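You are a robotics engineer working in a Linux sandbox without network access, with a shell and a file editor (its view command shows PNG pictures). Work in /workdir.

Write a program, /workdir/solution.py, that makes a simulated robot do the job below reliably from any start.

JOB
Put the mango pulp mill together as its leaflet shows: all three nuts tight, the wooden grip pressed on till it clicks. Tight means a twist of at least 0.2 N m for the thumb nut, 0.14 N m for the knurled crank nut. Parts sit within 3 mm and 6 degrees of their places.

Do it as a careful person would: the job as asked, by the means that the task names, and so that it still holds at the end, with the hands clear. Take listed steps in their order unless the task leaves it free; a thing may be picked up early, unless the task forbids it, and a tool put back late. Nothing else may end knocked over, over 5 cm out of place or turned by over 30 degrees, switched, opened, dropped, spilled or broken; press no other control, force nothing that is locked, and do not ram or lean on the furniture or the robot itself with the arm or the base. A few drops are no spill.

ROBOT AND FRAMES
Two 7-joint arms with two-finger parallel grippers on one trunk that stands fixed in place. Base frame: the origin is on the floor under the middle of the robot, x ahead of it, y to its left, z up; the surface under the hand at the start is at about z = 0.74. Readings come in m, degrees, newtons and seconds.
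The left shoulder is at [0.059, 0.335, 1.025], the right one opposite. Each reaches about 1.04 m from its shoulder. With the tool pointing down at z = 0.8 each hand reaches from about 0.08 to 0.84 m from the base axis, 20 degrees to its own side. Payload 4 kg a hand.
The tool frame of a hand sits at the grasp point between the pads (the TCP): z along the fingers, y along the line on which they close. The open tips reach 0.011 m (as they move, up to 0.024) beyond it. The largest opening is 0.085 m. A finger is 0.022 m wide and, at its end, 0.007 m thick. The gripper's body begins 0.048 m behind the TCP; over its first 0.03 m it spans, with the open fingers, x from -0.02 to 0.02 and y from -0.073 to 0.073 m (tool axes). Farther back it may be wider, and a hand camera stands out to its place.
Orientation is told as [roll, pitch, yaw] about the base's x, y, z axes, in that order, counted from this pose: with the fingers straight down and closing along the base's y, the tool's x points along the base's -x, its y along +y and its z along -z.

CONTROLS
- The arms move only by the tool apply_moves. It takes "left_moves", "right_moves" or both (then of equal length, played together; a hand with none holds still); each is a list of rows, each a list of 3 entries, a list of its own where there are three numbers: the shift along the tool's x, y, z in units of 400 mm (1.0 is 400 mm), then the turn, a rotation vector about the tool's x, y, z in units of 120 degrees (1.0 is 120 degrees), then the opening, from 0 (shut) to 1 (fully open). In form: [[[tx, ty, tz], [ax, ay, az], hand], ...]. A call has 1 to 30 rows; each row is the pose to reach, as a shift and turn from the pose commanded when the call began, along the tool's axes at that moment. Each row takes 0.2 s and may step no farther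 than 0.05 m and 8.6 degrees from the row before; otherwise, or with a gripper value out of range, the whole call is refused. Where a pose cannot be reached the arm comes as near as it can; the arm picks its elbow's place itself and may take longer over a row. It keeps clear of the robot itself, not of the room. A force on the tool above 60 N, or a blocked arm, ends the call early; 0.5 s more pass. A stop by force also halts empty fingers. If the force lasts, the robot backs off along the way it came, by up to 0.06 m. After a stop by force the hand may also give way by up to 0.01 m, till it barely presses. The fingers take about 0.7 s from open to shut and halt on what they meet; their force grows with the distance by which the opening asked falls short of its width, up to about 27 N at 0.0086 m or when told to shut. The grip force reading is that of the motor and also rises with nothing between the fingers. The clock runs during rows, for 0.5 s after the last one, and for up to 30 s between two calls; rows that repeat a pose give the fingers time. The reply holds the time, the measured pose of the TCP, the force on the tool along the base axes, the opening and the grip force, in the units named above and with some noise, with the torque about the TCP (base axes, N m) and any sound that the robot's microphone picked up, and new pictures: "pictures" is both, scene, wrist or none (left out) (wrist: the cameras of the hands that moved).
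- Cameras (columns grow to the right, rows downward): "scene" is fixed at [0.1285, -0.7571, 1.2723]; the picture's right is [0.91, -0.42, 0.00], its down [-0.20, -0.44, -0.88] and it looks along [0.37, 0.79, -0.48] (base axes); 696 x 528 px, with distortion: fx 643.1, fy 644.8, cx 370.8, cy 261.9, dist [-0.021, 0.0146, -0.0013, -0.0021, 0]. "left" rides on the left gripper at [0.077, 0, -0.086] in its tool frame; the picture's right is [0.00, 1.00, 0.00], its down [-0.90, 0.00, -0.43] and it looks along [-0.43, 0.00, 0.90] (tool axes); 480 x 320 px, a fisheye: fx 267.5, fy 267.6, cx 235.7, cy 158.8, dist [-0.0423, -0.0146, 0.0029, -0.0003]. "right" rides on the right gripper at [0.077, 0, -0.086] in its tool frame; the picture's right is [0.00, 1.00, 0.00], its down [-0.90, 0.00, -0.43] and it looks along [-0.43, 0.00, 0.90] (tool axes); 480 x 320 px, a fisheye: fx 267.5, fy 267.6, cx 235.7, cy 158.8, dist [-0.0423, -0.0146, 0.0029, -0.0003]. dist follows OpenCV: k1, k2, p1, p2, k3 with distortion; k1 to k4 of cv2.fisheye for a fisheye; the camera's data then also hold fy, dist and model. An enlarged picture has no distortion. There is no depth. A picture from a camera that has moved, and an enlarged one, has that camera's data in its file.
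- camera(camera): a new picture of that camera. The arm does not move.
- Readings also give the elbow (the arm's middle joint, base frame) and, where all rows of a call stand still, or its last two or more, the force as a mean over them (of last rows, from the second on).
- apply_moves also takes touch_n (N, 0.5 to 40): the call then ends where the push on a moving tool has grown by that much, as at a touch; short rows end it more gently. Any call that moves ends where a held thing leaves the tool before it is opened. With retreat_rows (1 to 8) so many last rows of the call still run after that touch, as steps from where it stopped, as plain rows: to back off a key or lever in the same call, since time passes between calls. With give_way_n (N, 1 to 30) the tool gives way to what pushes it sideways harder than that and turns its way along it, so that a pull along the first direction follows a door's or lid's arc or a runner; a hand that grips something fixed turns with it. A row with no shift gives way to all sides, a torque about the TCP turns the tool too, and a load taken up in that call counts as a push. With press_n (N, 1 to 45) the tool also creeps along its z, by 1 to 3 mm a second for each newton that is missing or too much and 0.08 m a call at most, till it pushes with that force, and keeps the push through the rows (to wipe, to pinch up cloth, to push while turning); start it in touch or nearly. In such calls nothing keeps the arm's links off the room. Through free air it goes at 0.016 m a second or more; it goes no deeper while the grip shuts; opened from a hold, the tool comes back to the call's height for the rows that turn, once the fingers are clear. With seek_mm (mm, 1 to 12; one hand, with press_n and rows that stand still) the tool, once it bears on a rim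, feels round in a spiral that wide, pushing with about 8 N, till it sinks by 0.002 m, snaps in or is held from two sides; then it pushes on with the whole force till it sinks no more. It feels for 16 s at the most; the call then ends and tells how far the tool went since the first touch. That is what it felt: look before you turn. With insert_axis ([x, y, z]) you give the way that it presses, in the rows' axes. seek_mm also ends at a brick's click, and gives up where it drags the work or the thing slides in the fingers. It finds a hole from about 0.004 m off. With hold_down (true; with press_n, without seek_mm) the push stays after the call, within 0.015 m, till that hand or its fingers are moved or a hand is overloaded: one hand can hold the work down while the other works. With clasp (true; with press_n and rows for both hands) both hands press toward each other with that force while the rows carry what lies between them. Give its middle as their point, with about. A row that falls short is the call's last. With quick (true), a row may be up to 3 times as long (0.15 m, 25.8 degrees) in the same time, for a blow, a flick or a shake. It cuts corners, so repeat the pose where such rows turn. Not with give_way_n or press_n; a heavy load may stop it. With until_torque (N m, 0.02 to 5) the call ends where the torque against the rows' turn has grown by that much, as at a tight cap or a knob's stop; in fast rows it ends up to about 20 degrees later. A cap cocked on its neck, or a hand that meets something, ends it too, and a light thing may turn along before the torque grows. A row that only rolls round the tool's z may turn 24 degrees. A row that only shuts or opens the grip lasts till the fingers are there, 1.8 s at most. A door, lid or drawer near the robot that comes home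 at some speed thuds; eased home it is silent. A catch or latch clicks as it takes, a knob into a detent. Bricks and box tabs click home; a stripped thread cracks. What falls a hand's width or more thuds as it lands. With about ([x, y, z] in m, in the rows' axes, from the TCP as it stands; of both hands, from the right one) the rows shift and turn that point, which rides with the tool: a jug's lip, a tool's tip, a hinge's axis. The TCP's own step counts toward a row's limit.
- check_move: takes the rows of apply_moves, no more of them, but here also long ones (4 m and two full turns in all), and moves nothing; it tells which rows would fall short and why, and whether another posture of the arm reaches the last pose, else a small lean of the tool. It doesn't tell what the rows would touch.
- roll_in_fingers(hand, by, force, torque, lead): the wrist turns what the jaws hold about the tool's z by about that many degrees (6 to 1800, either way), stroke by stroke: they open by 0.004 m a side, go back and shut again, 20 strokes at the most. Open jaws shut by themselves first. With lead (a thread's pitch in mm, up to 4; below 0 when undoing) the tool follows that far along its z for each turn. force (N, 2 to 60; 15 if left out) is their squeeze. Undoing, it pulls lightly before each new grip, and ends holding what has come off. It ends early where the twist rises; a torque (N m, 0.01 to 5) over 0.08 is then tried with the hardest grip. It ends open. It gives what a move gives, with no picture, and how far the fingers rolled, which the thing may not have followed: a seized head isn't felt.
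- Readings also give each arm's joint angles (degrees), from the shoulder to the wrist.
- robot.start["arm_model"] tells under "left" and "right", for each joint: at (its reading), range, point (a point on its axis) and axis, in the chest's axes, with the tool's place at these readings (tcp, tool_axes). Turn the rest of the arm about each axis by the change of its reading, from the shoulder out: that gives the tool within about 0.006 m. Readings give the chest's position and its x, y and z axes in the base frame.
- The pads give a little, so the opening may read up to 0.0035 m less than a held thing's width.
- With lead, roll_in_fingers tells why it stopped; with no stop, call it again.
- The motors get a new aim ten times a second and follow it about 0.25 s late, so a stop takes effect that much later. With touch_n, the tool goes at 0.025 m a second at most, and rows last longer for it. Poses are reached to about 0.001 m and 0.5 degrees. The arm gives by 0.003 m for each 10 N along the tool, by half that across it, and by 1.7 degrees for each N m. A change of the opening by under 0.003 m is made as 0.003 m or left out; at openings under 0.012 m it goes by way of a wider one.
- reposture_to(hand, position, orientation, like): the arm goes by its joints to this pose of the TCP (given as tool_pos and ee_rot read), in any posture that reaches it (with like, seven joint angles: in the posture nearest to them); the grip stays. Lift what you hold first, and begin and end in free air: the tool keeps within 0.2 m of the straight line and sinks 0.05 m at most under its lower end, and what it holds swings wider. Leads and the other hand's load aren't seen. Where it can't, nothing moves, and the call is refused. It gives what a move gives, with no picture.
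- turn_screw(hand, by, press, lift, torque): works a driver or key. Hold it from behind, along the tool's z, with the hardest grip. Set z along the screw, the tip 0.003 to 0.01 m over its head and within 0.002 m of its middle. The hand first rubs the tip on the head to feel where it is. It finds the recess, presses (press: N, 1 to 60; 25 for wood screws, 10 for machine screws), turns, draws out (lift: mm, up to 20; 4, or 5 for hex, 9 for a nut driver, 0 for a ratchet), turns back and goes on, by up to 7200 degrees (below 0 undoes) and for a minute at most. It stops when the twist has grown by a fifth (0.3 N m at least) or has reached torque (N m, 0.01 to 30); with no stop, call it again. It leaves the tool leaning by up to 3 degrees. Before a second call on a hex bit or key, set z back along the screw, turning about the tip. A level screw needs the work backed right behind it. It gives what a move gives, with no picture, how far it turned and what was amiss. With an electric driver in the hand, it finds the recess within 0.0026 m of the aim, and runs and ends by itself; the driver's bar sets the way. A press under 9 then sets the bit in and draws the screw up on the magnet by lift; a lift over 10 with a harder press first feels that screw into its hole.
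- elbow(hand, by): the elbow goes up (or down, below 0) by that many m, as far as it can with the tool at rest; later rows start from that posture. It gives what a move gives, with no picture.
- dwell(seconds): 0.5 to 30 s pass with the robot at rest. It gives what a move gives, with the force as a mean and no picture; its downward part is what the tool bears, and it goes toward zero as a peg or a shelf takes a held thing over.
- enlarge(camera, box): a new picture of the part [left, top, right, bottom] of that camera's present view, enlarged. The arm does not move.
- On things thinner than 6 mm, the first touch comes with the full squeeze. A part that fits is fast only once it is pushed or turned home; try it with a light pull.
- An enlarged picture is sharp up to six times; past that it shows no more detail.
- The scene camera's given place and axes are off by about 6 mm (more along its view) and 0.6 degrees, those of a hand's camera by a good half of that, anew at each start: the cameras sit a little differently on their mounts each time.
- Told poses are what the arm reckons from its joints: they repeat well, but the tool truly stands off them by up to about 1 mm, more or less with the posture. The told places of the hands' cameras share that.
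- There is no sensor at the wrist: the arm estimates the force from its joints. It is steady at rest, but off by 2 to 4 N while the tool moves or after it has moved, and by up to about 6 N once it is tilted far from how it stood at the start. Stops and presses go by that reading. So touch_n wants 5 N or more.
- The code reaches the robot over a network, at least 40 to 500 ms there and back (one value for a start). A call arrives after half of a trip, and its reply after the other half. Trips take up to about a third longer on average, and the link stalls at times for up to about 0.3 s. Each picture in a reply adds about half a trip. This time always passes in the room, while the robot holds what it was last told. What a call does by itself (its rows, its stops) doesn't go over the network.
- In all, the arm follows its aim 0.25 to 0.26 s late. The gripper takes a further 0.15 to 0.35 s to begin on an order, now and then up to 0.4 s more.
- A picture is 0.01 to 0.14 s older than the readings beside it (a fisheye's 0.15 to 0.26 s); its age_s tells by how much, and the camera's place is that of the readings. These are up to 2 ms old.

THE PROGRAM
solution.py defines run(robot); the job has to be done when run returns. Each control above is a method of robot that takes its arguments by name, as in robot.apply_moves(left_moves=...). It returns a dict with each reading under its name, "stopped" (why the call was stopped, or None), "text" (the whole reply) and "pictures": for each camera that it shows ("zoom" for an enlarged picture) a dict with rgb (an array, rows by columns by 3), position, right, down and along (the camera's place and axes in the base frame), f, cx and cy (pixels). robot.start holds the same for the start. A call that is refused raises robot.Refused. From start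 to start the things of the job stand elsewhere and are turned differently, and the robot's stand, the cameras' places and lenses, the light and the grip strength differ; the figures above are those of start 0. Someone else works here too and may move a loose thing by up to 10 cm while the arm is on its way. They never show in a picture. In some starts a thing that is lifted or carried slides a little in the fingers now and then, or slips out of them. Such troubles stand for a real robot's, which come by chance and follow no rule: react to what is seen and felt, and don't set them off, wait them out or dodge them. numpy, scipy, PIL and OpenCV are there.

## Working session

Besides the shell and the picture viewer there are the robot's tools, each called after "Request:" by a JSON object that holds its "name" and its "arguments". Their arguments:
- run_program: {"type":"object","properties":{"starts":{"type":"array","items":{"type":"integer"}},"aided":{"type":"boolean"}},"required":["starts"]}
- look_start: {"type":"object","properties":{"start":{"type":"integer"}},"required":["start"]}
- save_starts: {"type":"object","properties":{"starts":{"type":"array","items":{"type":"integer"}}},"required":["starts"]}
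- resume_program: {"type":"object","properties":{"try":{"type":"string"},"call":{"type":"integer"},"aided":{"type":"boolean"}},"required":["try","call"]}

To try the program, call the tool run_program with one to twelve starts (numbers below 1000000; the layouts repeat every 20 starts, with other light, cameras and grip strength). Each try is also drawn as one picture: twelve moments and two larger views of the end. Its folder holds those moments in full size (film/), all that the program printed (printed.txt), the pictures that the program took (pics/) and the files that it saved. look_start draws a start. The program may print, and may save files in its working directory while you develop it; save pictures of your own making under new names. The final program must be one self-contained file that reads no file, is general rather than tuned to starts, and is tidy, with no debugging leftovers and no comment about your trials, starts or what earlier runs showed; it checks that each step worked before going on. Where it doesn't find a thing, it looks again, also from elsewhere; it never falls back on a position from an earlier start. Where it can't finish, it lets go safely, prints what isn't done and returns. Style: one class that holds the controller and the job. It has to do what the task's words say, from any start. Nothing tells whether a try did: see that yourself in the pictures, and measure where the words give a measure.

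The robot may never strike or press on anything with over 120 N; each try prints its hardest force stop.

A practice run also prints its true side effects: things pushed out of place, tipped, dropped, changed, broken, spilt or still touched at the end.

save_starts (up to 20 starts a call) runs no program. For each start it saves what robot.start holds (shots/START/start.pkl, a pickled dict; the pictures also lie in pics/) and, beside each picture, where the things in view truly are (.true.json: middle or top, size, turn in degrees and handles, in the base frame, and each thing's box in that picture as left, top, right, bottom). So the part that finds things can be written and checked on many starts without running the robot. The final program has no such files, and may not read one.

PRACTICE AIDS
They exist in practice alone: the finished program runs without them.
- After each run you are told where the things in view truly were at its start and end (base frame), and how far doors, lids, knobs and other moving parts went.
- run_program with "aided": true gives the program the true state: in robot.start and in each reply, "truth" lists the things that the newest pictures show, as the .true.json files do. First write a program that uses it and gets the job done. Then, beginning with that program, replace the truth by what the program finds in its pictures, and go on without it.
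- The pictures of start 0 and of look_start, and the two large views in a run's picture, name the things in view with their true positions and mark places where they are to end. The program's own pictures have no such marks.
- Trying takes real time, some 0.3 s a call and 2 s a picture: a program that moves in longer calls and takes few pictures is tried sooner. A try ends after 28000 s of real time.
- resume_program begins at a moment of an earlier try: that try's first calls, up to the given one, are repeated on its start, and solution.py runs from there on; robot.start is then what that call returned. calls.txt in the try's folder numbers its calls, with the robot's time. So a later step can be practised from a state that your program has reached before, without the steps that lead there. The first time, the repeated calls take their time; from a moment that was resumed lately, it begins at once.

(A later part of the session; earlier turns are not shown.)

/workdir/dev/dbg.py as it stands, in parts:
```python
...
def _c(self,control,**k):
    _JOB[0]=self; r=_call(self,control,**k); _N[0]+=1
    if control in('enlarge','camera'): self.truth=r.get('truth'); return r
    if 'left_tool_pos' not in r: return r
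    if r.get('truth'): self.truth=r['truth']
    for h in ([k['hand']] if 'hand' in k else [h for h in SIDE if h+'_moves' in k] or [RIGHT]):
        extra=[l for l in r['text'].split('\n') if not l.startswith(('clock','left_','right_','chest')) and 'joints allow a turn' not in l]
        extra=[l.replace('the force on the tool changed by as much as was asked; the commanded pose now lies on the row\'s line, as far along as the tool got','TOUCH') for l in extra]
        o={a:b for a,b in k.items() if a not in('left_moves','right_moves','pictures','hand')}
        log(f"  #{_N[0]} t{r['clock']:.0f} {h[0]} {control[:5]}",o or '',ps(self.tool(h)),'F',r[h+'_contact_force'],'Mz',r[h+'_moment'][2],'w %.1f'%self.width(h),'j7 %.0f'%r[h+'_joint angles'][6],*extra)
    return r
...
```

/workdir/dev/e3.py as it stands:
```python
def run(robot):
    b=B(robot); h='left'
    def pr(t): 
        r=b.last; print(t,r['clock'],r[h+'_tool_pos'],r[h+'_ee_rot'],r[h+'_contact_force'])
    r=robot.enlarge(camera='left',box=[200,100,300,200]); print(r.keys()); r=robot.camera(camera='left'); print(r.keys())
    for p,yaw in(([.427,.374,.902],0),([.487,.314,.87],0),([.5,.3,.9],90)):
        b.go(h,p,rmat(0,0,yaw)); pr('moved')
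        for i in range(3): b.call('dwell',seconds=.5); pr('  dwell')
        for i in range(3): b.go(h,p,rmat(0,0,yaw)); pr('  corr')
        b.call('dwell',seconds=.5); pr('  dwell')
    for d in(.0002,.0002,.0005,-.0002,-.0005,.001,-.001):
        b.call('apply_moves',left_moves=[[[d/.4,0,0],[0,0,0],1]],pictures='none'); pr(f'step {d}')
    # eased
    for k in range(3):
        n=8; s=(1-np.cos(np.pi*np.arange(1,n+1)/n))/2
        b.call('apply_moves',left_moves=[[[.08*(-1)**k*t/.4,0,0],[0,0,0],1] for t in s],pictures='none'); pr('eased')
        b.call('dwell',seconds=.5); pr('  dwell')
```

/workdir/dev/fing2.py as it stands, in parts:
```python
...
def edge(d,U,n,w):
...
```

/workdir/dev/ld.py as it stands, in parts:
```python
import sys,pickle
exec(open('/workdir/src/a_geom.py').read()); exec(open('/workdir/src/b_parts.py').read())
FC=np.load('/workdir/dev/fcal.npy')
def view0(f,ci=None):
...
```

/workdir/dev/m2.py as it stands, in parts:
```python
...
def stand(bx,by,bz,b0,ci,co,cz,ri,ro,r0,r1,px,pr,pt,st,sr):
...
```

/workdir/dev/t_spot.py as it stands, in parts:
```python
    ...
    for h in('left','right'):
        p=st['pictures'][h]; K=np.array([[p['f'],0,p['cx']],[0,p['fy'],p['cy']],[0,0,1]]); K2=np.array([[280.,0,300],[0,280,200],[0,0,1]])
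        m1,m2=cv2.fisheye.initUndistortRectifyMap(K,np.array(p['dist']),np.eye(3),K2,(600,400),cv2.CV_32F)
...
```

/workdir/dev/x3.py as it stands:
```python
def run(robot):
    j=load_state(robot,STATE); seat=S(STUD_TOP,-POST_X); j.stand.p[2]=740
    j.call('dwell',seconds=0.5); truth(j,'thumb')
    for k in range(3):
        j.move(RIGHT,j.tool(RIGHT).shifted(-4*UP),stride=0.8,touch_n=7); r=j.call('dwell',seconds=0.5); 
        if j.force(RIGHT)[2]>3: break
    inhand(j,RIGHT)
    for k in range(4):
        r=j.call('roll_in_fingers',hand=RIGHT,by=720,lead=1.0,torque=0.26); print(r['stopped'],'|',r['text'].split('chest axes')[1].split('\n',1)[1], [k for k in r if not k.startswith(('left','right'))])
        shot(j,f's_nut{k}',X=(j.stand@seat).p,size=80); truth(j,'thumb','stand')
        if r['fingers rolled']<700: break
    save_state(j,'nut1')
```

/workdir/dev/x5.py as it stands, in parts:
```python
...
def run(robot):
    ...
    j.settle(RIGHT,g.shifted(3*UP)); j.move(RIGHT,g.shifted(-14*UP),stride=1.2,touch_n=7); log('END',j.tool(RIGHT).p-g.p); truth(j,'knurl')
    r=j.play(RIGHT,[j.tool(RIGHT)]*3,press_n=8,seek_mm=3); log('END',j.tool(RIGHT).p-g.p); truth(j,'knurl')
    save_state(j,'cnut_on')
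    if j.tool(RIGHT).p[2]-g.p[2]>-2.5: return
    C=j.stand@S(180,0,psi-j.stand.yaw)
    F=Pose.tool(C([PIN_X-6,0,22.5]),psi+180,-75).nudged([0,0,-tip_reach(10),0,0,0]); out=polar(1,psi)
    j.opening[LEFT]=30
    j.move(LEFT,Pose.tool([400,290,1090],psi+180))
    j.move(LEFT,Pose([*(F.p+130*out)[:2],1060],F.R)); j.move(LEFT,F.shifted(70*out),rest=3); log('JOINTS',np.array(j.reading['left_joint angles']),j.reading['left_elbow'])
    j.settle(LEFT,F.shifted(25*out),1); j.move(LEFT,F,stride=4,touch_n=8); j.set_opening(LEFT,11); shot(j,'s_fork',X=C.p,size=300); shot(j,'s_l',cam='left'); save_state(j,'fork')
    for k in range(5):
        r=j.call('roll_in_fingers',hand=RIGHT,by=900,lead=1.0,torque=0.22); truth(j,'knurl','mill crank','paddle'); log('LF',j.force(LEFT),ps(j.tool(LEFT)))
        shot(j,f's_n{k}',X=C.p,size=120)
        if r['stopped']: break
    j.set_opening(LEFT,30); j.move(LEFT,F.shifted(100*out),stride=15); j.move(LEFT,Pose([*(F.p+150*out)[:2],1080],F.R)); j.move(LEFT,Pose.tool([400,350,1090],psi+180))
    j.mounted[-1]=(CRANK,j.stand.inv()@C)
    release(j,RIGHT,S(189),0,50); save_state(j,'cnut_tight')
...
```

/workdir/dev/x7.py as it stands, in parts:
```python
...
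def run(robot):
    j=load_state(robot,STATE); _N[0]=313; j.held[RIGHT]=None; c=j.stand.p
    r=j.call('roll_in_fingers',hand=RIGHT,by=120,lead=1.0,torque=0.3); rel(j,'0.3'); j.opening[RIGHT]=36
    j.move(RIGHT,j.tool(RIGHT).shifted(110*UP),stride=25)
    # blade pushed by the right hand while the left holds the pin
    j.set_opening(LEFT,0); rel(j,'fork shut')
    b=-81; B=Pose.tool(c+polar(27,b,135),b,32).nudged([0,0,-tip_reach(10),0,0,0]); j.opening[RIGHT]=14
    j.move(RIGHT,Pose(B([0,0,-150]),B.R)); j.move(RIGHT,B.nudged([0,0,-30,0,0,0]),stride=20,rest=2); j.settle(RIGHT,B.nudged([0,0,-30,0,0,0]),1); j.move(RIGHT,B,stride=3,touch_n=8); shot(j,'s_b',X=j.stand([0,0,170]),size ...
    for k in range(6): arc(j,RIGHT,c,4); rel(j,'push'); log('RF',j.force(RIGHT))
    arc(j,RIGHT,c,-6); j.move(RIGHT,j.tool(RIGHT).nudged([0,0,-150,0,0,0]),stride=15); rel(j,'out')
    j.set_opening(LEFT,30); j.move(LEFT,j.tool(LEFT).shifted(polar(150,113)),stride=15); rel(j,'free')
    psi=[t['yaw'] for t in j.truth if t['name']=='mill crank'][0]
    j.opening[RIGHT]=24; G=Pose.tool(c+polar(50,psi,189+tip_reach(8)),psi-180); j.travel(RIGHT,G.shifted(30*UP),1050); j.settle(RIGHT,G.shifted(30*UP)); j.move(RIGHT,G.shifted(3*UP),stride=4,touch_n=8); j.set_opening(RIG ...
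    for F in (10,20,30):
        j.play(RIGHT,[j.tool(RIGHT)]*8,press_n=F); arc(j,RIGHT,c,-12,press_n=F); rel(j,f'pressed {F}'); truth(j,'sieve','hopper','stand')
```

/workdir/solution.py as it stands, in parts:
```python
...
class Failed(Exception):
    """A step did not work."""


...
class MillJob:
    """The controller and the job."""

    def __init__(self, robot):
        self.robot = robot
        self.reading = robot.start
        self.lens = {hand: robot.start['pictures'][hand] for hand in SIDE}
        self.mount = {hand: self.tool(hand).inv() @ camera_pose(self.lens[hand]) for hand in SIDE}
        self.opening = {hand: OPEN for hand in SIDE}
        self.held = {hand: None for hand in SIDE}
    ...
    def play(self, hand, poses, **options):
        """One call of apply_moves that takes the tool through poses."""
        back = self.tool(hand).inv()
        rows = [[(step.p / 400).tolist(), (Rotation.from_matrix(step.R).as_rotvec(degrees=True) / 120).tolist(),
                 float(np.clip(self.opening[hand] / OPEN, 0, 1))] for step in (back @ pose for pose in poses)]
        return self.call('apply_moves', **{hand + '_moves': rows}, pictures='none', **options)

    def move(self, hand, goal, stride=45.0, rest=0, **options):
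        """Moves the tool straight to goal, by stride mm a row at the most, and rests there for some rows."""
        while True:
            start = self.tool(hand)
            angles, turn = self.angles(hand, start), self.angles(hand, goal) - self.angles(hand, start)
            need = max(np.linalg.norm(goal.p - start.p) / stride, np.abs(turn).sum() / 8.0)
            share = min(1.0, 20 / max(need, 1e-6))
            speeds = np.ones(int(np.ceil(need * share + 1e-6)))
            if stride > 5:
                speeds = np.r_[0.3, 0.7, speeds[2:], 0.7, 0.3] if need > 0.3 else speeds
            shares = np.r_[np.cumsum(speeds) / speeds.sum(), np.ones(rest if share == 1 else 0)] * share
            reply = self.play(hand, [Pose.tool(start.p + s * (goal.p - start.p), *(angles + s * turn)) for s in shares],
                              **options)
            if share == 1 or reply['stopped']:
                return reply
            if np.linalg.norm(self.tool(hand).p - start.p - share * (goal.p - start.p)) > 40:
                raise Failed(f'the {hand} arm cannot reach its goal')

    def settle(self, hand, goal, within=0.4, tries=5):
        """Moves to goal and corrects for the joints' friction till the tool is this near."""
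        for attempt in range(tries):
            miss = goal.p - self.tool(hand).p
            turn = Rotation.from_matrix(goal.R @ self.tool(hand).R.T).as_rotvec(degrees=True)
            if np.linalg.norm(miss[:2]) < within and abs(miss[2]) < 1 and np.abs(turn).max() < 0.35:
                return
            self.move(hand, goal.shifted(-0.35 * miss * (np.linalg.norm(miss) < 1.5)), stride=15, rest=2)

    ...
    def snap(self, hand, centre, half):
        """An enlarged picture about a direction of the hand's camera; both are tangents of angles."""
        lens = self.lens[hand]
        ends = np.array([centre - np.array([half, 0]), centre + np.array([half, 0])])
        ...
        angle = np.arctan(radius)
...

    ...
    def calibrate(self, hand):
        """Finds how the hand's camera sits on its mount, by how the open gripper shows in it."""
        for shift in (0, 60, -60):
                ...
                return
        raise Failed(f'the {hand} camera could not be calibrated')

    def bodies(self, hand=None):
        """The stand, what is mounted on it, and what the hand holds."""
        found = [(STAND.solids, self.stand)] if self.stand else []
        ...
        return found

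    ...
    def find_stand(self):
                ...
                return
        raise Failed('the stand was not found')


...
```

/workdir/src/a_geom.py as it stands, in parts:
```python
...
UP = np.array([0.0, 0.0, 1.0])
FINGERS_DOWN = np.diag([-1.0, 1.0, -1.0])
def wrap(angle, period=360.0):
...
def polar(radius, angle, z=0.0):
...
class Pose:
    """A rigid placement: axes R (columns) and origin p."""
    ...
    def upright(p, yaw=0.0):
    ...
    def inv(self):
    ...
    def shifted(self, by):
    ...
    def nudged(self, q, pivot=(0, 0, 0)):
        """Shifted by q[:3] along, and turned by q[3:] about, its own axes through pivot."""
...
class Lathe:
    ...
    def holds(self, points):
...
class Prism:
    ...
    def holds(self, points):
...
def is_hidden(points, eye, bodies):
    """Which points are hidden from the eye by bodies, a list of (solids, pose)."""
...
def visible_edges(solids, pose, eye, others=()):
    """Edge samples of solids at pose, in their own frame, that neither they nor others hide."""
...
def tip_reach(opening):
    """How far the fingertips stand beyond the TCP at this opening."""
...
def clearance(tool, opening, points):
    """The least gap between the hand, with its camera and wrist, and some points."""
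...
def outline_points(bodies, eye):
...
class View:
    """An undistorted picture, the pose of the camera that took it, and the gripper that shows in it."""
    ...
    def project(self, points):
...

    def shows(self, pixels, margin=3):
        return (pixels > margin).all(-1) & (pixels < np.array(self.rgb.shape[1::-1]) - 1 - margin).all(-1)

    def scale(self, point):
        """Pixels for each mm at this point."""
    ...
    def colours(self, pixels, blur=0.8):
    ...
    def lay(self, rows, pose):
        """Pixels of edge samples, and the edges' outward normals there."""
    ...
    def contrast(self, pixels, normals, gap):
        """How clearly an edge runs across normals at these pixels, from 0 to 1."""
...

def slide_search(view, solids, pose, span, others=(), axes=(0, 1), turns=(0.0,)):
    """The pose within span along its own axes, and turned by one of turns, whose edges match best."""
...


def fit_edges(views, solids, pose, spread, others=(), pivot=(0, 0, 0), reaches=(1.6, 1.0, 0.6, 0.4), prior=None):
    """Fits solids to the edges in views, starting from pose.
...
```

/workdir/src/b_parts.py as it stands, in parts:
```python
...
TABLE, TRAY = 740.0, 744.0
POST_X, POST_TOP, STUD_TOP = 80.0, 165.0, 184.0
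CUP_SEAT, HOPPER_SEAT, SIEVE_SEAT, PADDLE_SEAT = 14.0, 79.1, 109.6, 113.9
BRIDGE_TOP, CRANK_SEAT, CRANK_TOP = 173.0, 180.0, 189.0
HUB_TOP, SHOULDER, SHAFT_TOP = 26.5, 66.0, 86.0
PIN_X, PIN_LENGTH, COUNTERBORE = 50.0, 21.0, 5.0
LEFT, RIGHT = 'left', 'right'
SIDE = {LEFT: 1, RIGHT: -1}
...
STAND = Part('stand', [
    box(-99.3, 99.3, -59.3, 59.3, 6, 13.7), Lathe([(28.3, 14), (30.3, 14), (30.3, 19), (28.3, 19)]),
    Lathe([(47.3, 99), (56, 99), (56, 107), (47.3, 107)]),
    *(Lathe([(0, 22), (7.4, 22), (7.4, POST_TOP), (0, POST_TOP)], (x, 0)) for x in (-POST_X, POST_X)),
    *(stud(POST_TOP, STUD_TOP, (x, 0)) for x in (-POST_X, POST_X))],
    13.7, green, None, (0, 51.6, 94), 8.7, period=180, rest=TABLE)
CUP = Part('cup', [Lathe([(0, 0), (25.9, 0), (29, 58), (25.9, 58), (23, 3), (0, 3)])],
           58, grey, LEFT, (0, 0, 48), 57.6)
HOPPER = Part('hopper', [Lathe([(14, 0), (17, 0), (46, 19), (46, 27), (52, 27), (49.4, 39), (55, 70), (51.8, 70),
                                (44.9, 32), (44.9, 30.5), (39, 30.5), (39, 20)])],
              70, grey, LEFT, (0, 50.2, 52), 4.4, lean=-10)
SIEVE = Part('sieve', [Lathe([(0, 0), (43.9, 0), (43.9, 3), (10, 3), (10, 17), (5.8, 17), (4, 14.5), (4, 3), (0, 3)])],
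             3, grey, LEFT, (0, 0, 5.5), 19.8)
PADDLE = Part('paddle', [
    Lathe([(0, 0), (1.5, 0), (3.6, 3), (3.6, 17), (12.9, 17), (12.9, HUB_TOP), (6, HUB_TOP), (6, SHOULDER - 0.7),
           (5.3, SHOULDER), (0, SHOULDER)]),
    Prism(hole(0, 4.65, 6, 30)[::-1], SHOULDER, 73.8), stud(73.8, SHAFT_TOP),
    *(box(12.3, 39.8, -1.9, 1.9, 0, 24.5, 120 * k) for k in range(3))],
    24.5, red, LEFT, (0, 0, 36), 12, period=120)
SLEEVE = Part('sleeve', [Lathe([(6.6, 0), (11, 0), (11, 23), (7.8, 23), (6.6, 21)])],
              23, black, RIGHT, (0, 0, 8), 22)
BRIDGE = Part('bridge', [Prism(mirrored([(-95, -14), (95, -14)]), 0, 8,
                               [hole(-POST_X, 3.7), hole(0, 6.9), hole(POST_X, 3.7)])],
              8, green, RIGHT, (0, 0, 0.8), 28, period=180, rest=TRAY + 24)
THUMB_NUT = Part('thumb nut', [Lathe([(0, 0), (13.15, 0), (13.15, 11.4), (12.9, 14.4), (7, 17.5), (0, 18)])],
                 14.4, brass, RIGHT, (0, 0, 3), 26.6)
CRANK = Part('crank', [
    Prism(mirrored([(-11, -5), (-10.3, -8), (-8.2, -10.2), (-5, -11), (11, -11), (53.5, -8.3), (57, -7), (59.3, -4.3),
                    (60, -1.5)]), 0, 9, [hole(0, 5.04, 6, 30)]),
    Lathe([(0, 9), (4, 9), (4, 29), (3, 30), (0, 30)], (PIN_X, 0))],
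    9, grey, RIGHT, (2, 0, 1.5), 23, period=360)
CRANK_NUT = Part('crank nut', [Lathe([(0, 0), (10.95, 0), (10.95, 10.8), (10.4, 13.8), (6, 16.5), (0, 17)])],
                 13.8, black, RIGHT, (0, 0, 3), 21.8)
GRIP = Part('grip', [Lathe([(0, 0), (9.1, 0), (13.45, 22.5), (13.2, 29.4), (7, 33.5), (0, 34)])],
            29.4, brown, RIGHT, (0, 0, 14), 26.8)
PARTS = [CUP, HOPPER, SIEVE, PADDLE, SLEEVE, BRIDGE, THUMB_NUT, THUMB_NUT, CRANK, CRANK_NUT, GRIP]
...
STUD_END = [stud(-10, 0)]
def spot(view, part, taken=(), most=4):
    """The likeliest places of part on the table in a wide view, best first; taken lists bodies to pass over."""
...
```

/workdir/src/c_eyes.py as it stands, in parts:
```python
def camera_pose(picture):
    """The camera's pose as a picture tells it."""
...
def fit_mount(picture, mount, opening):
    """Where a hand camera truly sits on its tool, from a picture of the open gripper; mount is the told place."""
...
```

```bash
cd /workdir; cat > src/d_job.py <<'E'


class Failed(Exception):
    """A step did not work."""


class Lost(Failed):
    """A part is neither in the hand nor in its seat; it can be looked for and taken again."""


OPEN = 85.0
LOOKOUT = 1070.0
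SHOULDERS = {hand: np.array([59.0, 335.0 * side]) for hand, side in SIDE.items()}


def seat_at(z, x=0.0, yaw=0.0):
    return Pose.upright((x, 0, z), yaw)


class MillJob:
    """The controller and the job."""

    def __init__(self, robot):
        self.robot = robot
        self.reading = robot.start
        self.lens = {hand: robot.start['pictures'][hand] for hand in SIDE}
        self.mount = {hand: self.tool(hand).inv() @ camera_pose(self.lens[hand]) for hand in SIDE}
        self.opening = {hand: OPEN for hand in SIDE}
        self.held = {hand: None for hand in SIDE}  # a part and its pose in the tool's frame
        self.taken_at = {}                         # the tool's pose at each hand's last pick
        self.stand = None
        self.lettering = 0.0                       # above 0 if the stand's lettering lies on its -y side
        self.mounted = []                          # parts and their poses in the stand's frame
        self.loose = []                            # parts and where they were last seen
        self.clicked = False

    # ---- Moving ----

    def call(self, control, **arguments):
        reply = getattr(self.robot, control)(**arguments)
        if 'left_tool_pos' in reply:
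            self.reading = reply
            self.clicked |= any(sound in str(reply.get('heard')) for sound in ('snap', 'click'))
        return reply

    def tool(self, hand):
        roll, pitch, yaw = self.reading[hand + '_ee_rot']
        return Pose.tool(np.array(self.reading[hand + '_tool_pos']) * 1000, yaw, pitch, roll)

    def width(self, hand):
        return self.reading[hand + '_opening'] * 1000

    def turn_to(self, hand, goal):
        """The tool's yaw, pitch and roll, and their changes up to goal by the way round that the wrist can go."""
        now, then = (Rotation.from_matrix(pose.R @ FINGERS_DOWN).as_euler('xyz', degrees=True)[::-1]
                     for pose in (self.tool(hand), goal))
        turn = wrap(then - now)
        if abs(turn[0]) > 5:
            wound, middle = SIDE[hand] * (150 - self.reading[hand + '_joint angles'][6]), SIDE[hand] * 145
            turn[0] = middle + wrap(then[0] - middle) - wound - wrap(now[0] - wound)
        return now, turn

    def play(self, hand, poses, **options):
        """One call of apply_moves that takes the tool through poses."""
        back = self.tool(hand).inv()
        rows = [[(step.p / 400).tolist(), (Rotation.from_matrix(step.R).as_rotvec(degrees=True) / 120).tolist(),
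                 float(np.clip(self.opening[hand] / OPEN, 0, 1))] for step in (back @ pose for pose in poses)]
        reply = self.call('apply_moves', **{hand + '_moves': rows}, pictures='none', **options)
        if self.held[hand]:
            part = self.held[hand][0]
            if reply['stopped'] and not options:
                self.call('dwell', seconds=0.8)
            if self.width(hand) < part.width - 3:
                self.held[hand] = None
                raise Lost(f'the {part.name} slipped out of the hand')
        if reply['stopped'] and not options:
            raise Lost(f'the {hand} hand was stopped: {reply["stopped"]}')
        return reply

    def move(self, hand, goal, stride=45.0, rest=0, **options):
        """Moves the tool straight to goal, by stride mm a row at the most, and rests there for some rows.

        Tells whether a touch ended the move.
        """
        while True:
            start = self.tool(hand)
            angles, turn = self.turn_to(hand, goal)
            need = max(np.linalg.norm(goal.p - start.p) / stride, np.abs(turn).sum() / 8.0, 1e-3)
            share = min(1.0, 25 / need)
            speeds = np.ones(int(np.ceil(need * share - 1e-6)))
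            if stride > 5 and need > 0.3:
                speeds = np.r_[0.3, 0.7, speeds[2:], 0.7, 0.3]
            shares = np.r_[np.cumsum(speeds) / speeds.sum(), np.ones(rest if share == 1 else 0)] * share
            poses = [Pose.tool(start.p + s * (goal.p - start.p), *(angles + s * turn)) for s in shares]
            if self.play(hand, poses, **options)['stopped']:
                return True
            miss = poses[-1].inv() @ self.tool(hand)
            if np.linalg.norm(miss.p) > 45 or Rotation.from_matrix(miss.R).magnitude() > np.radians(25):
                raise Failed(f'the {hand} arm cannot reach its goal')
            if share == 1:
                return False

    def settle(self, hand, goal, within=0.5):
        """Moves to goal and corrects for the joints' friction till the tool is this near."""
        for _ in range(5):
            miss = goal.p - self.tool(hand).p
            turn = Rotation.from_matrix(goal.R @ self.tool(hand).R.T).as_rotvec(degrees=True)
            if np.linalg.norm(miss[:2]) < within and abs(miss[2]) < 1.2 and np.abs(turn).max() < within + 0.1:
                return
            self.move(hand, goal.shifted(-0.35 * miss * (np.linalg.norm(miss) < 1.5)), stride=15, rest=2)
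        if np.linalg.norm(goal.p - self.tool(hand).p) > 4:
            raise Failed(f'the {hand} arm cannot reach its goal')

    def set_opening(self, hand, opening):
        self.opening[hand] = opening
        self.play(hand, [self.tool(hand)] * 2)

    def let_go(self, hand, gap):
        self.held[hand] = None
        self.set_opening(hand, min(OPEN, self.width(hand) + gap))

    def rise(self, hand, by):
        self.move(hand, self.tool(hand).shifted(by * UP), stride=25, rest=2)

    def travel(self, hand, goal):
        """Rises till the hand and its load clear the mill, crosses over and comes down to goal."""
        here = self.tool(hand)
        top = max([STUD_TOP] + [pose.p[2] + part.height for part, pose in self.mounted])
        height = max(TABLE + top + 18 + (self.held[hand][1].p[2] if self.held[hand] else 25), goal.p[2])
        if here.p[2] < height - 5:
            self.move(hand, Pose([*here.p[:2], height], here.R))
        if height > goal.p[2] + 5:
            self.move(hand, Pose([*goal.p[:2], height], goal.R))
        self.move(hand, goal, rest=3)

    def lookout(self, hand, x=400.0, y=290.0):
        """Takes the hand high over a place; y counts toward its own side."""
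        self.travel(hand, Pose.tool([x, SIDE[hand] * y, LOOKOUT], SIDE[hand] * 15))

    def sweep(self, hand, centre, angle, **options):
        """Swings the tool about the vertical through centre."""
        pivot, count = Pose(centre), int(min(26, abs(angle) / 1.5)) + 1
        start = pivot.inv() @ self.tool(hand)
        shares = np.r_[np.arange(1, count + 1) / count, 1, 1]
        self.play(hand, [pivot @ Pose.upright((0, 0, 0), angle * s) @ start for s in shares], **options)

    # ---- Seeing ----

    def snap(self, hand, centre, half):
        """An enlarged picture about a direction of the hand's camera; both are tangents of angles."""
        lens = self.lens[hand]
        ends = np.array([centre - np.array([half, 0]), centre + np.array([half, 0])])
        radius = np.linalg.norm(ends, axis=1, keepdims=True) + 1e-9
        angle = np.arctan(radius)
        bent = angle * (1 + sum(k * angle ** (2 * i + 2) for i, k in enumerate(lens['dist'])))
        (left, top), (right, bottom) = ends / radius * bent * lens['f'] + [lens['cx'], lens['cy']]
        rows, columns = lens['rgb'].shape[:2]
        row = np.clip((top + bottom) / 2, 12, rows - 12)
        frame = [np.clip(left, 0, columns - 40), row - 12, np.clip(right, 40, columns), row + 12]
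        return self.call('enlarge', camera=hand, box=[int(round(v)) for v in frame])['pictures']['zoom']

    def view(self, hand, centre=(0, -0.05), half=0.75):
        tool = self.tool(hand)
        return View(self.snap(hand, np.array(centre), half), tool @ self.mount[hand], tool, self.width(hand))

    def look_at(self, hand, solids, pose, margin):
        """A view that takes in these solids with a margin."""
        camera = self.tool(hand) @ self.mount[hand]
        rays = camera.inv()(outline_points([(solids, pose)], camera.p))
        depth = np.maximum(rays[:, 2:], 30)
        low = np.clip(((rays[:, :2] - margin) / depth).min(0), [-1.0, -0.9], 0.7)
        high = np.clip(((rays[:, :2] + margin) / depth).max(0), -0.7, [1.0, 0.9])
        return self.view(hand, (low + high) / 2, np.clip((high - low).max() / 2, 0.15, 0.85))

    def calibrate(self, hand):
        """Finds how the hand's camera sits on its mount, by how the open gripper shows in it."""
        for x, y in ((400, 290), (460, 290), (340, 290), (400, 180)):
            self.lookout(hand, x, y)
            fit = fit_mount(self.snap(hand, np.array([0, 0.4]), 0.6), self.mount[hand], self.width(hand))
            if fit.support > 0.8:
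                self.mount[hand] = fit.pose
                return
        raise Failed(f'the {hand} camera could not be calibrated')

    def bodies(self, hand=None, without=None):
        """The stand, what is mounted on it, and what the hand holds."""
        found = [(STAND, self.stand)] + [(part, self.stand @ pose) for part, pose in self.mounted]
        if hand and self.held[hand]:
            found.append((self.held[hand][0], self.tool(hand) @ self.held[hand][1]))
        return [(part.solids, pose) for part, pose in found if part is not without]

    def placed(self, wanted):
        return self.stand @ next(pose for part, pose in self.mounted if part is wanted)

    def locate(self, hand, solids, pose, span, spread, others, turn=0):
        """Looks for solids within span and turn of pose, and fits them."""
        view = self.look_at(hand, solids, pose, span + 4)
        pose = slide_search(view, solids, pose, span, others, turns=np.arange(-turn, turn + 0.1, 2))
        return fit_edges([view], solids, pose, spread, others)

    def inspect(self, hand, part, pose, span):
        """The pose of a loose part that stands within span of pose, or None."""
        view, others = self.look_at(hand, part.solids, pose, span + 4), self.bodies()
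        fits = {}
        for kind in LOOK_ALIKE if part in LOOK_ALIKE else [part]:
            near = slide_search(view, kind.solids, pose, span, others, turns=np.arange(-6, 7, 2) if kind.period else [0])
            fits[kind] = fit_edges([view], kind.solids, near, [3, 3, 2, 0, 0, 3 * bool(kind.period)], others)
        if fits[part].support < max(0.55, *(fit.support for fit in fits.values())):
            return None
        pose = fits[part].pose
        level = min((part.rest, TRAY, TABLE), key=lambda z: abs(z - pose.p[2]))
        pose = pose.shifted(view.along_sight(pose.p + part.face * UP, level - pose.p[2]))
        return fit_edges([view], part.solids, pose, [2, 2, 0, 0, 0, 2 * bool(part.period)], others).pose

    def survey(self, wanted):
        """Finds the hand's loose parts, from one lookout after another till the wanted one is among them."""
        hand = wanted.hand
        self.loose = [(part, pose) for part, pose in self.loose if part.hand != hand]
        missing = [part for part in PARTS[len(self.mounted):] if part.hand == hand]
        x = float(np.clip(self.stand.p[0] - 30, 390, 580))
        for place in ((x, 290), (x + 70, 230), (x - 90, 290), (x, 430), (x, 120), (380, 0), (540, 40), (280, 400)):
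            self.lookout(hand, *place)
            view = self.view(hand)
            for part in dict.fromkeys(missing):
                for guess in spot(view, part, self.bodies()):
                    if part in missing and all(np.linalg.norm(guess.p - pose.p) > 20 for _, pose in self.loose):
                        pose = self.inspect(hand, part, guess, 9)
                        if pose:
                            self.loose.append((part, pose))
                            missing.remove(part)
            if any(part is wanted for part, _ in self.loose):
                return
        raise Failed(f'the {wanted.name} was not found')

    def match_stand(self, hand, pose, span):
        """Fits the stand near pose and takes that as its place if the picture bears it out."""
        before, self.stand = self.stand, pose
        view = self.look_at(hand, STAND.solids, pose, span + 4)
        others = self.bodies(hand, without=STAND)
        pose = slide_search(view, STAND.solids, pose, span, others, turns=np.arange(-4, 5, 2) if span > 5 else [0])
        fit = fit_edges([view], STAND.solids, pose, [3, 3, 0, 0, 0, 2], others)
        self.stand = fit.pose if fit.support > 0.5 else before
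        if fit.support > 0.5 and not self.mounted:
            self.lettering += lettering(view, self.stand, self.bodies(hand))
        return fit.support > 0.5

    def find_stand(self, hand):
        for place in ((430, 60), (560, 100), (340, 40), (480, -30), (480, 200)):
            self.lookout(hand, *place)
            for guess in spot(self.view(hand), STAND):
                yaw = self.stand.yaw + wrap(guess.yaw - self.stand.yaw, 180) if self.stand else guess.yaw
                if self.match_stand(hand, Pose.upright(guess.p, yaw), 16) and self.match_stand(hand, self.stand, 3):
                    return
        raise Failed('the stand was not found')

    def stand_stayed(self, hand):
        """Looks at the stand again, finds it anew if it has been moved, and tells whether it had stayed."""
        if self.match_stand(hand, self.stand, 4):
            return True
        self.find_stand(hand)
        return False

    def see_held(self, hand):
        """Fits the held part; its depth and tilt are let go only if it has clearly slid in the fingers."""
        part, held = self.held[hand]
        tool, spin = self.tool(hand), 2 * bool(part.period)
        pose, pivot = tool @ held, held.inv()([0, 0, 15])
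        view = self.look_at(hand, part.solids, pose, 10)
        firm = fit_edges([view], part.solids, pose, [1.5, 1.5, 0.1, 0.3, 0.3, spin], pivot=pivot)
        slid = fit_edges([view], part.solids, pose, [3, 3, 4, 5, 5, spin], pivot=pivot, reaches=(5, 3, 1.6, 1.0, 0.6, 0.4))
        best = slid if slid.support > firm.support + 0.08 else firm
        if best.support > 0.3:
            self.held[hand] = (part, tool.inv() @ best.pose)

    # ---- Handling ----

    def roomy_yaw(self, part, pose, shunned):
        """The tool's yaw for a pick that leaves room between the hand and the things about the part."""
        side = SIDE[part.hand]
        if part.period >= 180:
            yaws = [pose.yaw, pose.yaw + 180]
            yaws.sort(key=lambda yaw: abs(wrap(yaw - side * 110)))
        else:
            yaws = [side * yaw for yaw in (35, 60, 85, 110, 135, 160, 185, 15)]
        yaws = [yaw for yaw in yaws if all(abs(wrap(yaw - bad)) > 30 for bad in shunned)] or yaws
        about = outline_points(self.bodies() + [(other.solids, at) for other, at in self.loose], 1e5 * UP)
        return max(yaws, key=lambda yaw: min(12, clearance(part.grasp(pose, yaw), part.width + 20, about)))

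    def take(self, part):
        """Picks the part up from wherever it stands now."""
        hand, shunned = part.hand, []
        above = (part.height - part.pinch[2] + 5) * UP
        for _ in range(6):
            if not any(other is part for other, _ in self.loose):
                self.survey(part)
            pose = self.loose.pop([other for other, _ in self.loose].index(part))[1]
            yaw = self.roomy_yaw(part, pose, shunned)
            self.opening[hand] = min(OPEN, part.width + 20)
            self.travel(hand, part.grasp(pose, yaw).shifted(above + 15 * UP))
            pose = self.inspect(hand, part, pose, 7)
            if pose is None:
                continue
            if part.period >= 180:
                yaw = pose.yaw + wrap(yaw - pose.yaw, 180)
            grasp = part.grasp(pose, yaw)
            self.settle(hand, grasp.shifted(above), 1.5)
            if self.move(hand, grasp, stride=4.5, touch_n=9) and self.tool(hand).p[2] > grasp.p[2] + 2:
                shunned.append(yaw)
                continue
            self.settle(hand, grasp, 1.0)
            self.set_opening(hand, 0)
            if abs(self.width(hand) - part.width) < 3:
                self.taken_at[hand] = self.tool(hand)
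                held = self.tool(hand).inv() @ pose
                self.held[hand] = (part, held.shifted([0, (grasp.inv() @ pose).p[1] - held.p[1], 0]))
                return
            self.set_opening(hand, min(OPEN, part.width + 20))
        raise Failed(f'the {part.name} could not be picked up')

    def tool_for(self, hand, target, yaw):
        """The tool's pose that brings the held part to target, as near to this yaw as the part's symmetry allows."""
        part, held = self.held[hand]
        spare = wrap(yaw - (target @ held.inv()).yaw)
        return target.nudged([0, 0, 0, 0, 0, spare - (wrap(spare, part.period) if part.period else 0)]) @ held.inv()

    def lower(self, hand, goal, slack):
        """Lowers the held part till it touches, and tells whether it got within slack of goal's height."""
        for feel in (False, False, True):
            if feel:
                self.play(hand, [self.tool(hand)] * 3, press_n=8, seek_mm=3)
                goal = Pose([*self.tool(hand).p[:2], goal.p[2]], goal.R)
            self.move(hand, goal.shifted(-9 * UP), stride=1.3, touch_n=7)
            if self.tool(hand).p[2] < goal.p[2] + slack:
                return True
        return False

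    def put(self, part, seat, yaw, hover, lead_in, slack=2.3, aim=None, aside=0.0):
        """Takes the part and sets it in its seat, still holding it.

        It is seen from hover above the seat, or aside of that, and lowered by touch from lead_in above it.
        aim looks at what the part goes on, and gives the true target for the expected one.
        """
        hand = part.hand
        self.take(part)
        for _ in range(4):
            goal = self.tool_for(hand, self.stand @ seat, yaw)
            self.travel(hand, goal.shifted(hover * UP).nudged([0, aside, 0, 0, 0, 0]))
            if not self.stand_stayed(hand):
                continue
            self.see_held(hand)
            target = aim(self.stand @ seat) if aim else self.stand @ seat
            goal = self.tool_for(hand, target, yaw)
            if np.linalg.norm((goal.p - self.tool(hand).p)[:2]) > 3:
                self.move(hand, goal.shifted(hover * UP), stride=25)
            self.settle(hand, goal.shifted((lead_in + 2.5) * UP), 0.5 if hand == RIGHT else 1.0)
            if self.lower(hand, goal, slack):
                return
        raise Failed(f'the {part.name} would not go into its seat')

    def leave(self, part, seat, gap=12.0, rise=60.0):
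        """Lets go of the part, draws back and checks that it sits in its seat."""
        hand = part.hand
        if self.held[hand]:
            self.let_go(hand, gap)
        self.rise(hand, rise)
        spread = [3, 3, 1.5, 3, 3, 5 * bool(part.period)]
        fit = self.locate(hand, part.solids, self.stand @ seat, 4, spread, self.bodies(), 8 * bool(part.period))
        miss = (self.stand @ seat).inv() @ fit.pose
        if fit.support < 0.45:
            raise Lost(f'the {part.name} is not in its seat')
        if np.linalg.norm(miss.p) > 4 or miss.tilt > 6:
            self.loose.insert(0, (part, fit.pose))
            raise Lost(f'the {part.name} sits askew')
        self.mounted.append((part, Pose(seat.p, (self.stand.inv() @ fit.pose).R)))

    def aim_at_stud(self, target):
        """The target of a nut, from the end of the stud that it goes on."""
        fit = self.locate(RIGHT, STUD_END, target.shifted(COUNTERBORE * UP), 2.5, [1.5, 1.5, 0, 0, 0, 0], self.bodies(RIGHT))
        return fit.pose.shifted(-COUNTERBORE * UP) if fit.support > 0.6 else target

    def see_paddle(self):
        pose = self.stand @ Pose.upright((0, 0, PADDLE_SEAT), self.placed(PADDLE).yaw - self.stand.yaw)
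        fit = self.locate(RIGHT, PADDLE.solids, pose, 1, [0.7, 0.7, 0, 1.5, 1.5, 5], self.bodies(RIGHT, without=PADDLE), 12)
        return fit.pose if fit.support > 0.45 else pose

    def see_crank(self, yaw, droop=0.0):
        """The crank's pose on the shaft, expected near this yaw and drooping by about droop."""
        pose = (self.stand @ seat_at(CRANK_SEAT, yaw=yaw - self.stand.yaw)).nudged([0, 0, 0, 0, droop, 0], pivot=(5, 0, 0))
        view, others = self.look_at(RIGHT, CRANK.solids, pose, 14), self.bodies(RIGHT, without=CRANK)
        turns = [Pose.upright(self.stand.p, turn) @ Pose(-self.stand.p) @ pose for turn in np.arange(-14, 15, 2.0)]
        pose = max(turns, key=lambda turned: edge_score(view, CRANK.solids, turned, others))
        return fit_edges([view], CRANK.solids, pose, [1, 1, 0.2 + droop / 10, 2, 1 + droop / 2, 4], others,
                         reaches=(4, 2.5, 1.6, 1.0, 0.6, 0.4) if droop else (1.6, 1.0, 0.6, 0.4))

    def screw(self, part, lowest, torque, least):
        """Runs the nut that sits on its stud down and tightens it to torque, or at least till it bears least."""
        axis = (self.tool(RIGHT) @ self.held[RIGHT][1]).p
        height, lowest = axis[2], TABLE + lowest
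        self.let_go(RIGHT, 8)
        rolled = 0.0
        for _ in range(9):
            self.settle(RIGHT, part.grasp(Pose([*axis[:2], max(lowest, height - rolled / 360)]), self.tool(RIGHT).yaw), 0.7)
            run_down = rolled < 2900
            reply = self.call('roll_in_fingers', hand=RIGHT, lead=1.0, torque=torque if run_down else least,
                              by=max(180.0, 2900 - rolled) if 1100 < rolled < 2900 else 1100.0)
            self.opening[RIGHT] = self.width(RIGHT)
            rolled += reply.get('fingers rolled', 0.0)
            if 'nothing' in str(reply['stopped']):
                raise Lost(f'the {part.name} came off its stud')
            if 'twist' in str(reply['stopped']) and rolled > 1700:
                return
        raise Failed(f'the {part.name} did not get tight')

    # ---- The job ----

    def between_posts(self):
        """A yaw of the left tool at which its fingers and camera pass between the posts."""
        return (self.stand.yaw + 35) % 90 + 10

    def crank_heading(self):
        """Where the crank has to point for the left hand to hold it from the side."""
        return float(np.degrees(np.arccos(np.clip((400 - self.stand.p[0]) / 368, -0.55, 0.1))))

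    def overreach(self, shift=0.0):
        """How far the work on the stand lies beyond easy reach, if the stand stood nearer by shift."""
        places = self.stand([(0, 0, 0), (-POST_X, 0, 0), (POST_X, 0, 0)])[:, :2] - (shift, 0)
        return np.linalg.norm(places - [SHOULDERS[LEFT], SHOULDERS[RIGHT], SHOULDERS[RIGHT]], axis=1).max() - 665

    def set_up_stand(self):
        """Finds the stand and draws it nearer by its ring if the arms could not work on it."""
        self.calibrate(RIGHT)
        self.calibrate(LEFT)
        self.find_stand(LEFT)
        for _ in range(4):
            if self.overreach() < 0:
                return
            hand = LEFT if self.stand.p[1] > 20 else RIGHT
            self.lookout(LEFT)
            posts = outline_points([(STAND.solids[3:], self.stand)], 1e5 * UP)
            grasps = [STAND.grasp(self.stand, 90 + turn).nudged([0, 0, 0, 0, 0, 180 * (hand == RIGHT)])
                      for turn in sorted(range(-90, 91, 10), key=abs)]
            grasp = self.stand.inv() @ max(grasps, key=lambda tool: min(8, clearance(tool, 26, posts)))
            self.opening[hand] = 26
            self.travel(hand, (self.stand @ grasp).shifted(35 * UP))
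            if self.stand_stayed(hand):
                self.settle(hand, (self.stand @ grasp).shifted(18 * UP), 1.5)
                if not self.move(hand, self.stand @ grasp, stride=4, touch_n=9):
                    self.set_opening(hand, 0)
                    shift = next(shift for shift in range(10, 400, 5) if self.overreach(shift) < -15)
                    self.move(hand, self.tool(hand).shifted([-shift, 0, 0]), stride=4, touch_n=25)
                    self.set_opening(hand, 26)
            self.lookout(hand)
            self.find_stand(LEFT)
        raise Failed('the stand is out of reach')

    def mount_cup(self):
        self.put(CUP, seat_at(CUP_SEAT), self.between_posts(), hover=110, lead_in=8, slack=5.5)
        self.leave(CUP, seat_at(CUP_SEAT), gap=5, rise=130)

    def mount_hopper(self):
        self.put(HOPPER, seat_at(HOPPER_SEAT), self.between_posts(), hover=50, lead_in=12, slack=3.5)
        self.leave(HOPPER, seat_at(HOPPER_SEAT), gap=16, rise=90)

    def mount_sieve(self):
        self.put(SIEVE, seat_at(SIEVE_SEAT), self.between_posts(), hover=60, lead_in=10)
        self.leave(SIEVE, seat_at(SIEVE_SEAT), rise=90)

    def mount_paddle(self):
        seat = seat_at(PADDLE_SEAT, yaw=self.crank_heading() - self.stand.yaw)
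        self.put(PADDLE, seat, 75, hover=45, lead_in=15)
        self.leave(PADDLE, seat, gap=16, rise=70)
        self.lookout(LEFT, y=340)

    def mount_sleeve(self):
        seat = seat_at(PADDLE_SEAT + HUB_TOP)
        self.put(SLEEVE, seat, -50, hover=78, lead_in=60,
                 aim=lambda target: Pose([*self.see_paddle()([0, 0, SHOULDER])[:2], target.p[2]]))
        self.leave(SLEEVE, seat, rise=80)

    def mount_bridge(self):
        self.put(BRIDGE, seat_at(POST_TOP), -95, hover=50, lead_in=20, aside=45)
        self.leave(BRIDGE, seat_at(POST_TOP), rise=70)

    def mount_thumb_nut(self, x):
        self.put(THUMB_NUT, seat_at(STUD_TOP - COUNTERBORE, x), -60, hover=28, lead_in=COUNTERBORE, aim=self.aim_at_stud)
        self.screw(THUMB_NUT, BRIDGE_TOP, torque=0.3, least=0.23)
        self.leave(THUMB_NUT, seat_at(BRIDGE_TOP, x), rise=50)

    def mount_crank(self):
        """Sets the crank on the shaft's hexagon, over one of the blades."""
        def over_blade(target):
            paddle = self.see_paddle()
            return Pose.upright([*paddle([0, 0, SHOULDER])[:2], target.p[2]], target.yaw + wrap(paddle.yaw - target.yaw, 120))

        heading = self.crank_heading()
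        heading += wrap(self.placed(PADDLE).yaw - heading, 120)
        self.put(CRANK, seat_at(CRANK_SEAT, yaw=heading - self.stand.yaw), heading, hover=45, lead_in=20, aim=over_blade)
        heading = (self.tool(RIGHT) @ self.held[RIGHT][1]).yaw
        self.let_go(RIGHT, 12)
        self.rise(RIGHT, 50)
        self.note_crank(heading, droop=9)

    def note_crank(self, yaw, droop=0.0):
        """Checks that the crank is on the shaft, and notes and gives its pose."""
        fit = self.see_crank(yaw, droop)
        if fit.support < 0.5:
            raise Lost('the crank is not on the shaft')
        others = [(part, pose) for part, pose in self.mounted if part is not CRANK]
        self.mounted = others + [(CRANK, self.stand.inv() @ fit.pose)]
        return fit.pose

    def mount_crank_nut(self):
        """Screws the knurled nut on while the left hand keeps the crank from turning, its fingers astride the pin."""
        shaft_top = PADDLE_SEAT + SHAFT_TOP
        self.put(CRANK_NUT, seat_at(shaft_top - COUNTERBORE), -60, hover=28, lead_in=COUNTERBORE, aim=self.aim_at_stud)
        heading = self.placed(CRANK).yaw
        tips = self.stand.p + polar(PIN_X - 6, heading, CRANK_TOP + 13.5)
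        fork = Pose.tool(tips, heading + 180, -75).nudged([0, 0, -tip_reach(10), 0, 0, 0])
        out = polar(1, heading)
        raised, parked = Pose([*(fork.p + 130 * out)[:2], 1060], fork.R), Pose.tool([400, 340, LOOKOUT], heading + 180)
        self.opening[LEFT] = 30
        self.move(LEFT, parked)
        self.move(LEFT, raised)
        try:
            self.move(LEFT, fork.shifted(70 * out))
            self.settle(LEFT, fork.shifted(25 * out), 1.5)
            self.move(LEFT, fork, stride=4, touch_n=8)
            self.set_opening(LEFT, 11)
            self.screw(CRANK_NUT, CRANK_TOP, torque=0.25, least=0.18)
        finally:
            self.set_opening(LEFT, 30)
            self.move(LEFT, fork.shifted(80 * out), stride=15)
            self.move(LEFT, raised)
            self.move(LEFT, parked)
        self.mounted[-1] = (CRANK, seat_at(CRANK_SEAT, yaw=heading - self.stand.yaw))
        self.leave(CRANK_NUT, seat_at(CRANK_TOP), rise=50)

    def mount_grip(self):
        """Slides the grip on the pin and presses on its top with the shut fingers till it clicks."""
        def on_pin(target):
            return Pose(self.note_crank(heading)([PIN_X, 0, 9]))

        heading = self.placed(CRANK).yaw
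        self.clicked = False
        self.put(GRIP, self.stand.inv() @ Pose(self.placed(CRANK)([PIN_X, 0, 9])), heading, hover=46, lead_in=PIN_LENGTH,
                 slack=4.5, aim=on_pin)
        foot = (self.tool(RIGHT) @ self.held[RIGHT][1]).p
        over = Pose.tool(foot + (GRIP.height + tip_reach(0)) * UP, heading)
        self.let_go(RIGHT, 12)
        self.move(RIGHT, over.shifted(8 * UP), stride=15)
        self.set_opening(RIGHT, 0)
        self.move(RIGHT, over.shifted(-9 * UP), stride=1.5, touch_n=7)
        for force in (20, 30, 38, 45, 45):
            if not self.clicked:
                self.play(RIGHT, [self.tool(RIGHT)] * 8, press_n=force)
        self.centre_play()
        self.opening[RIGHT] = 34
        self.rise(RIGHT, 45)
        if not self.clicked:
            raise Failed('the grip did not click')
        self.mounted.append((GRIP, self.stand.inv() @ Pose(self.note_crank(heading)([PIN_X, 0, 9]))))

    def centre_play(self):
        pass

    def set_crank_along_bridge(self):
        """Turns the finished crank by its nut till it lies along the bridge, as the leaflet shows it from above."""
        goal = self.stand.yaw + 180 * (self.lettering < 0)
        for _ in range(4):
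            heading = self.placed(CRANK).yaw
            turn = np.clip(wrap(goal - heading), -130, 130)
            if abs(turn) < 2:
                return
            yaw = -140 - turn / 2 + wrap(heading + 140 + turn / 2, 180)
            grasp = CRANK_NUT.grasp(self.stand @ seat_at(CRANK_TOP + 2), yaw)
            self.opening[RIGHT] = 34
            self.travel(RIGHT, grasp.shifted(45 * UP))
            self.settle(RIGHT, grasp.shifted(18 * UP), 1.0)
            self.move(RIGHT, grasp, stride=4, touch_n=9)
            self.set_opening(RIGHT, 0)
            self.sweep(RIGHT, self.tool(RIGHT).p, turn)
            self.set_opening(RIGHT, 34)
            self.rise(RIGHT, 55)
            self.mounted = [(part, pose) for part, pose in self.mounted if part is not GRIP]
            self.mounted.append((GRIP, seat_at(0, yaw=heading + turn - self.stand.yaw) @ seat_at(CRANK_TOP, PIN_X)))
            self.note_crank(heading + turn)
        raise Failed('the crank does not lie along the bridge')

    def clear_hands(self):
        """Sets down what a hand still holds, where it was taken, and draws both hands back."""
        for hand in SIDE:
            try:
                if self.held[hand]:
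                    self.travel(hand, self.taken_at[hand].shifted(12 * UP))
                    self.move(hand, self.taken_at[hand].shifted(-8 * UP), stride=1.5, touch_n=7)
                    self.let_go(hand, 12)
                self.lookout(hand, y=340)
            except (Failed, self.robot.Refused) as trouble:
                print(f'The {hand} hand could not be drawn back: {trouble}.')

    def attempt(self, step):
        """Does a step, and again from its start if its part gets lost on the way."""
        for tries_left in (3, 2, 1, 0):
            try:
                return step()
            except Lost:
                if not tries_left:
                    raise

    def steps(self):
        return [('stand', self.set_up_stand), ('cup', self.mount_cup), ('hopper', self.mount_hopper),
                ('sieve', self.mount_sieve), ('paddle', self.mount_paddle), ('sleeve', self.mount_sleeve),
                ('bridge', self.mount_bridge), ('first thumb nut', lambda: self.mount_thumb_nut(-POST_X)),
                ('second thumb nut', lambda: self.mount_thumb_nut(POST_X)), ('crank', self.mount_crank),
                ('crank nut', self.mount_crank_nut), ('grip', self.mount_grip),
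                ('turning the crank along the bridge', self.set_crank_along_bridge)]

    def run(self):
        steps = self.steps()
        try:
            while steps:
                self.attempt(steps[0][1])
                steps.pop(0)
            print('The mill is put together.')
        except (Failed, self.robot.Refused) as trouble:
            print(f'Stopped because {trouble}. Not done: {", ".join(name for name, _ in steps)}.')
        self.clear_hands()


def run(robot):
    MillJob(robot).run()
E
python3 - <<'E'
a=open('/workdir/src/a_geom.py').read()
a=a.replace('''    def shows(self, pixels, margin=3):''','''    def along_sight(self, point, rise):
        """The shift that raises a point by rise and leaves it at its pixel."""
        sight = point - self.camera.p
        return sight * rise / sight[2]

    def shows(self, pixels, margin=3):''')
a=a.replace('''def slide_search(''','''def edge_score(view, solids, pose, others=()):
    """How clearly the edges of solids at pose show in the view, within about a mm."""
    rows = visible_edges(solids, pose, view.camera.p, [view.gripper, *others])
    return view.contrast(*view.lay(rows, pose), max(1.2, view.scale(pose.p))).sum() / (len(rows) + 1)


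def slide_search(''')
open('/workdir/src/a_geom.py','w').write(a)
b=open('/workdir/src/b_parts.py').read()
b+='''

def lettering(view, stand, bodies):
    """How much more white shows on the plate by the stand's -y edge than by its +y edge."""
    strip = np.stack(np.meshgrid(np.arange(-35, 36), np.arange(45, 53), [14.0]), -1).reshape(-1, 3)
    white = []
    for side in (-1, 1):
        points = stand(strip * [1, side, 1])
        pixels = view.project(points)
        seen = view.shows(pixels) & ~is_hidden(points, view.camera.p, [view.gripper, *bodies])
        r, g, _ = view.colours(pixels[seen]).T
        white.append(np.mean(r > 0.8 * g) - 0.12 if len(r) > 60 else 0.0)
    return white[0] - white[1]
'''
open('/workdir/src/b_parts.py','w').write(b)
E
cat > /tmp/lab.py <<'E'
import sys; sys.path.insert(0,'/workdir/dev')
from ld import *
for f in ('stand_top','stand_full','stand_30'):
    v=view0(f'../runs/003_start0/{f}.pkl')
    for y in (-7.2,172.8):
        S=Pose.upright((505.6,-12.4,740),y); print(f,y,lettering(v,S,[(STAND.solids,S)]))
E
cd dev; python3 /tmp/lab.py
```

```text
stand_top -7.2 0.579520697167756
stand_top 172.8 -0.579520697167756
stand_full -7.2 0.5414847161572053
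stand_full 172.8 -0.5414847161572053
stand_30 -7.2 0.49471830985915494
stand_30 172.8 -0.49471830985915494
```

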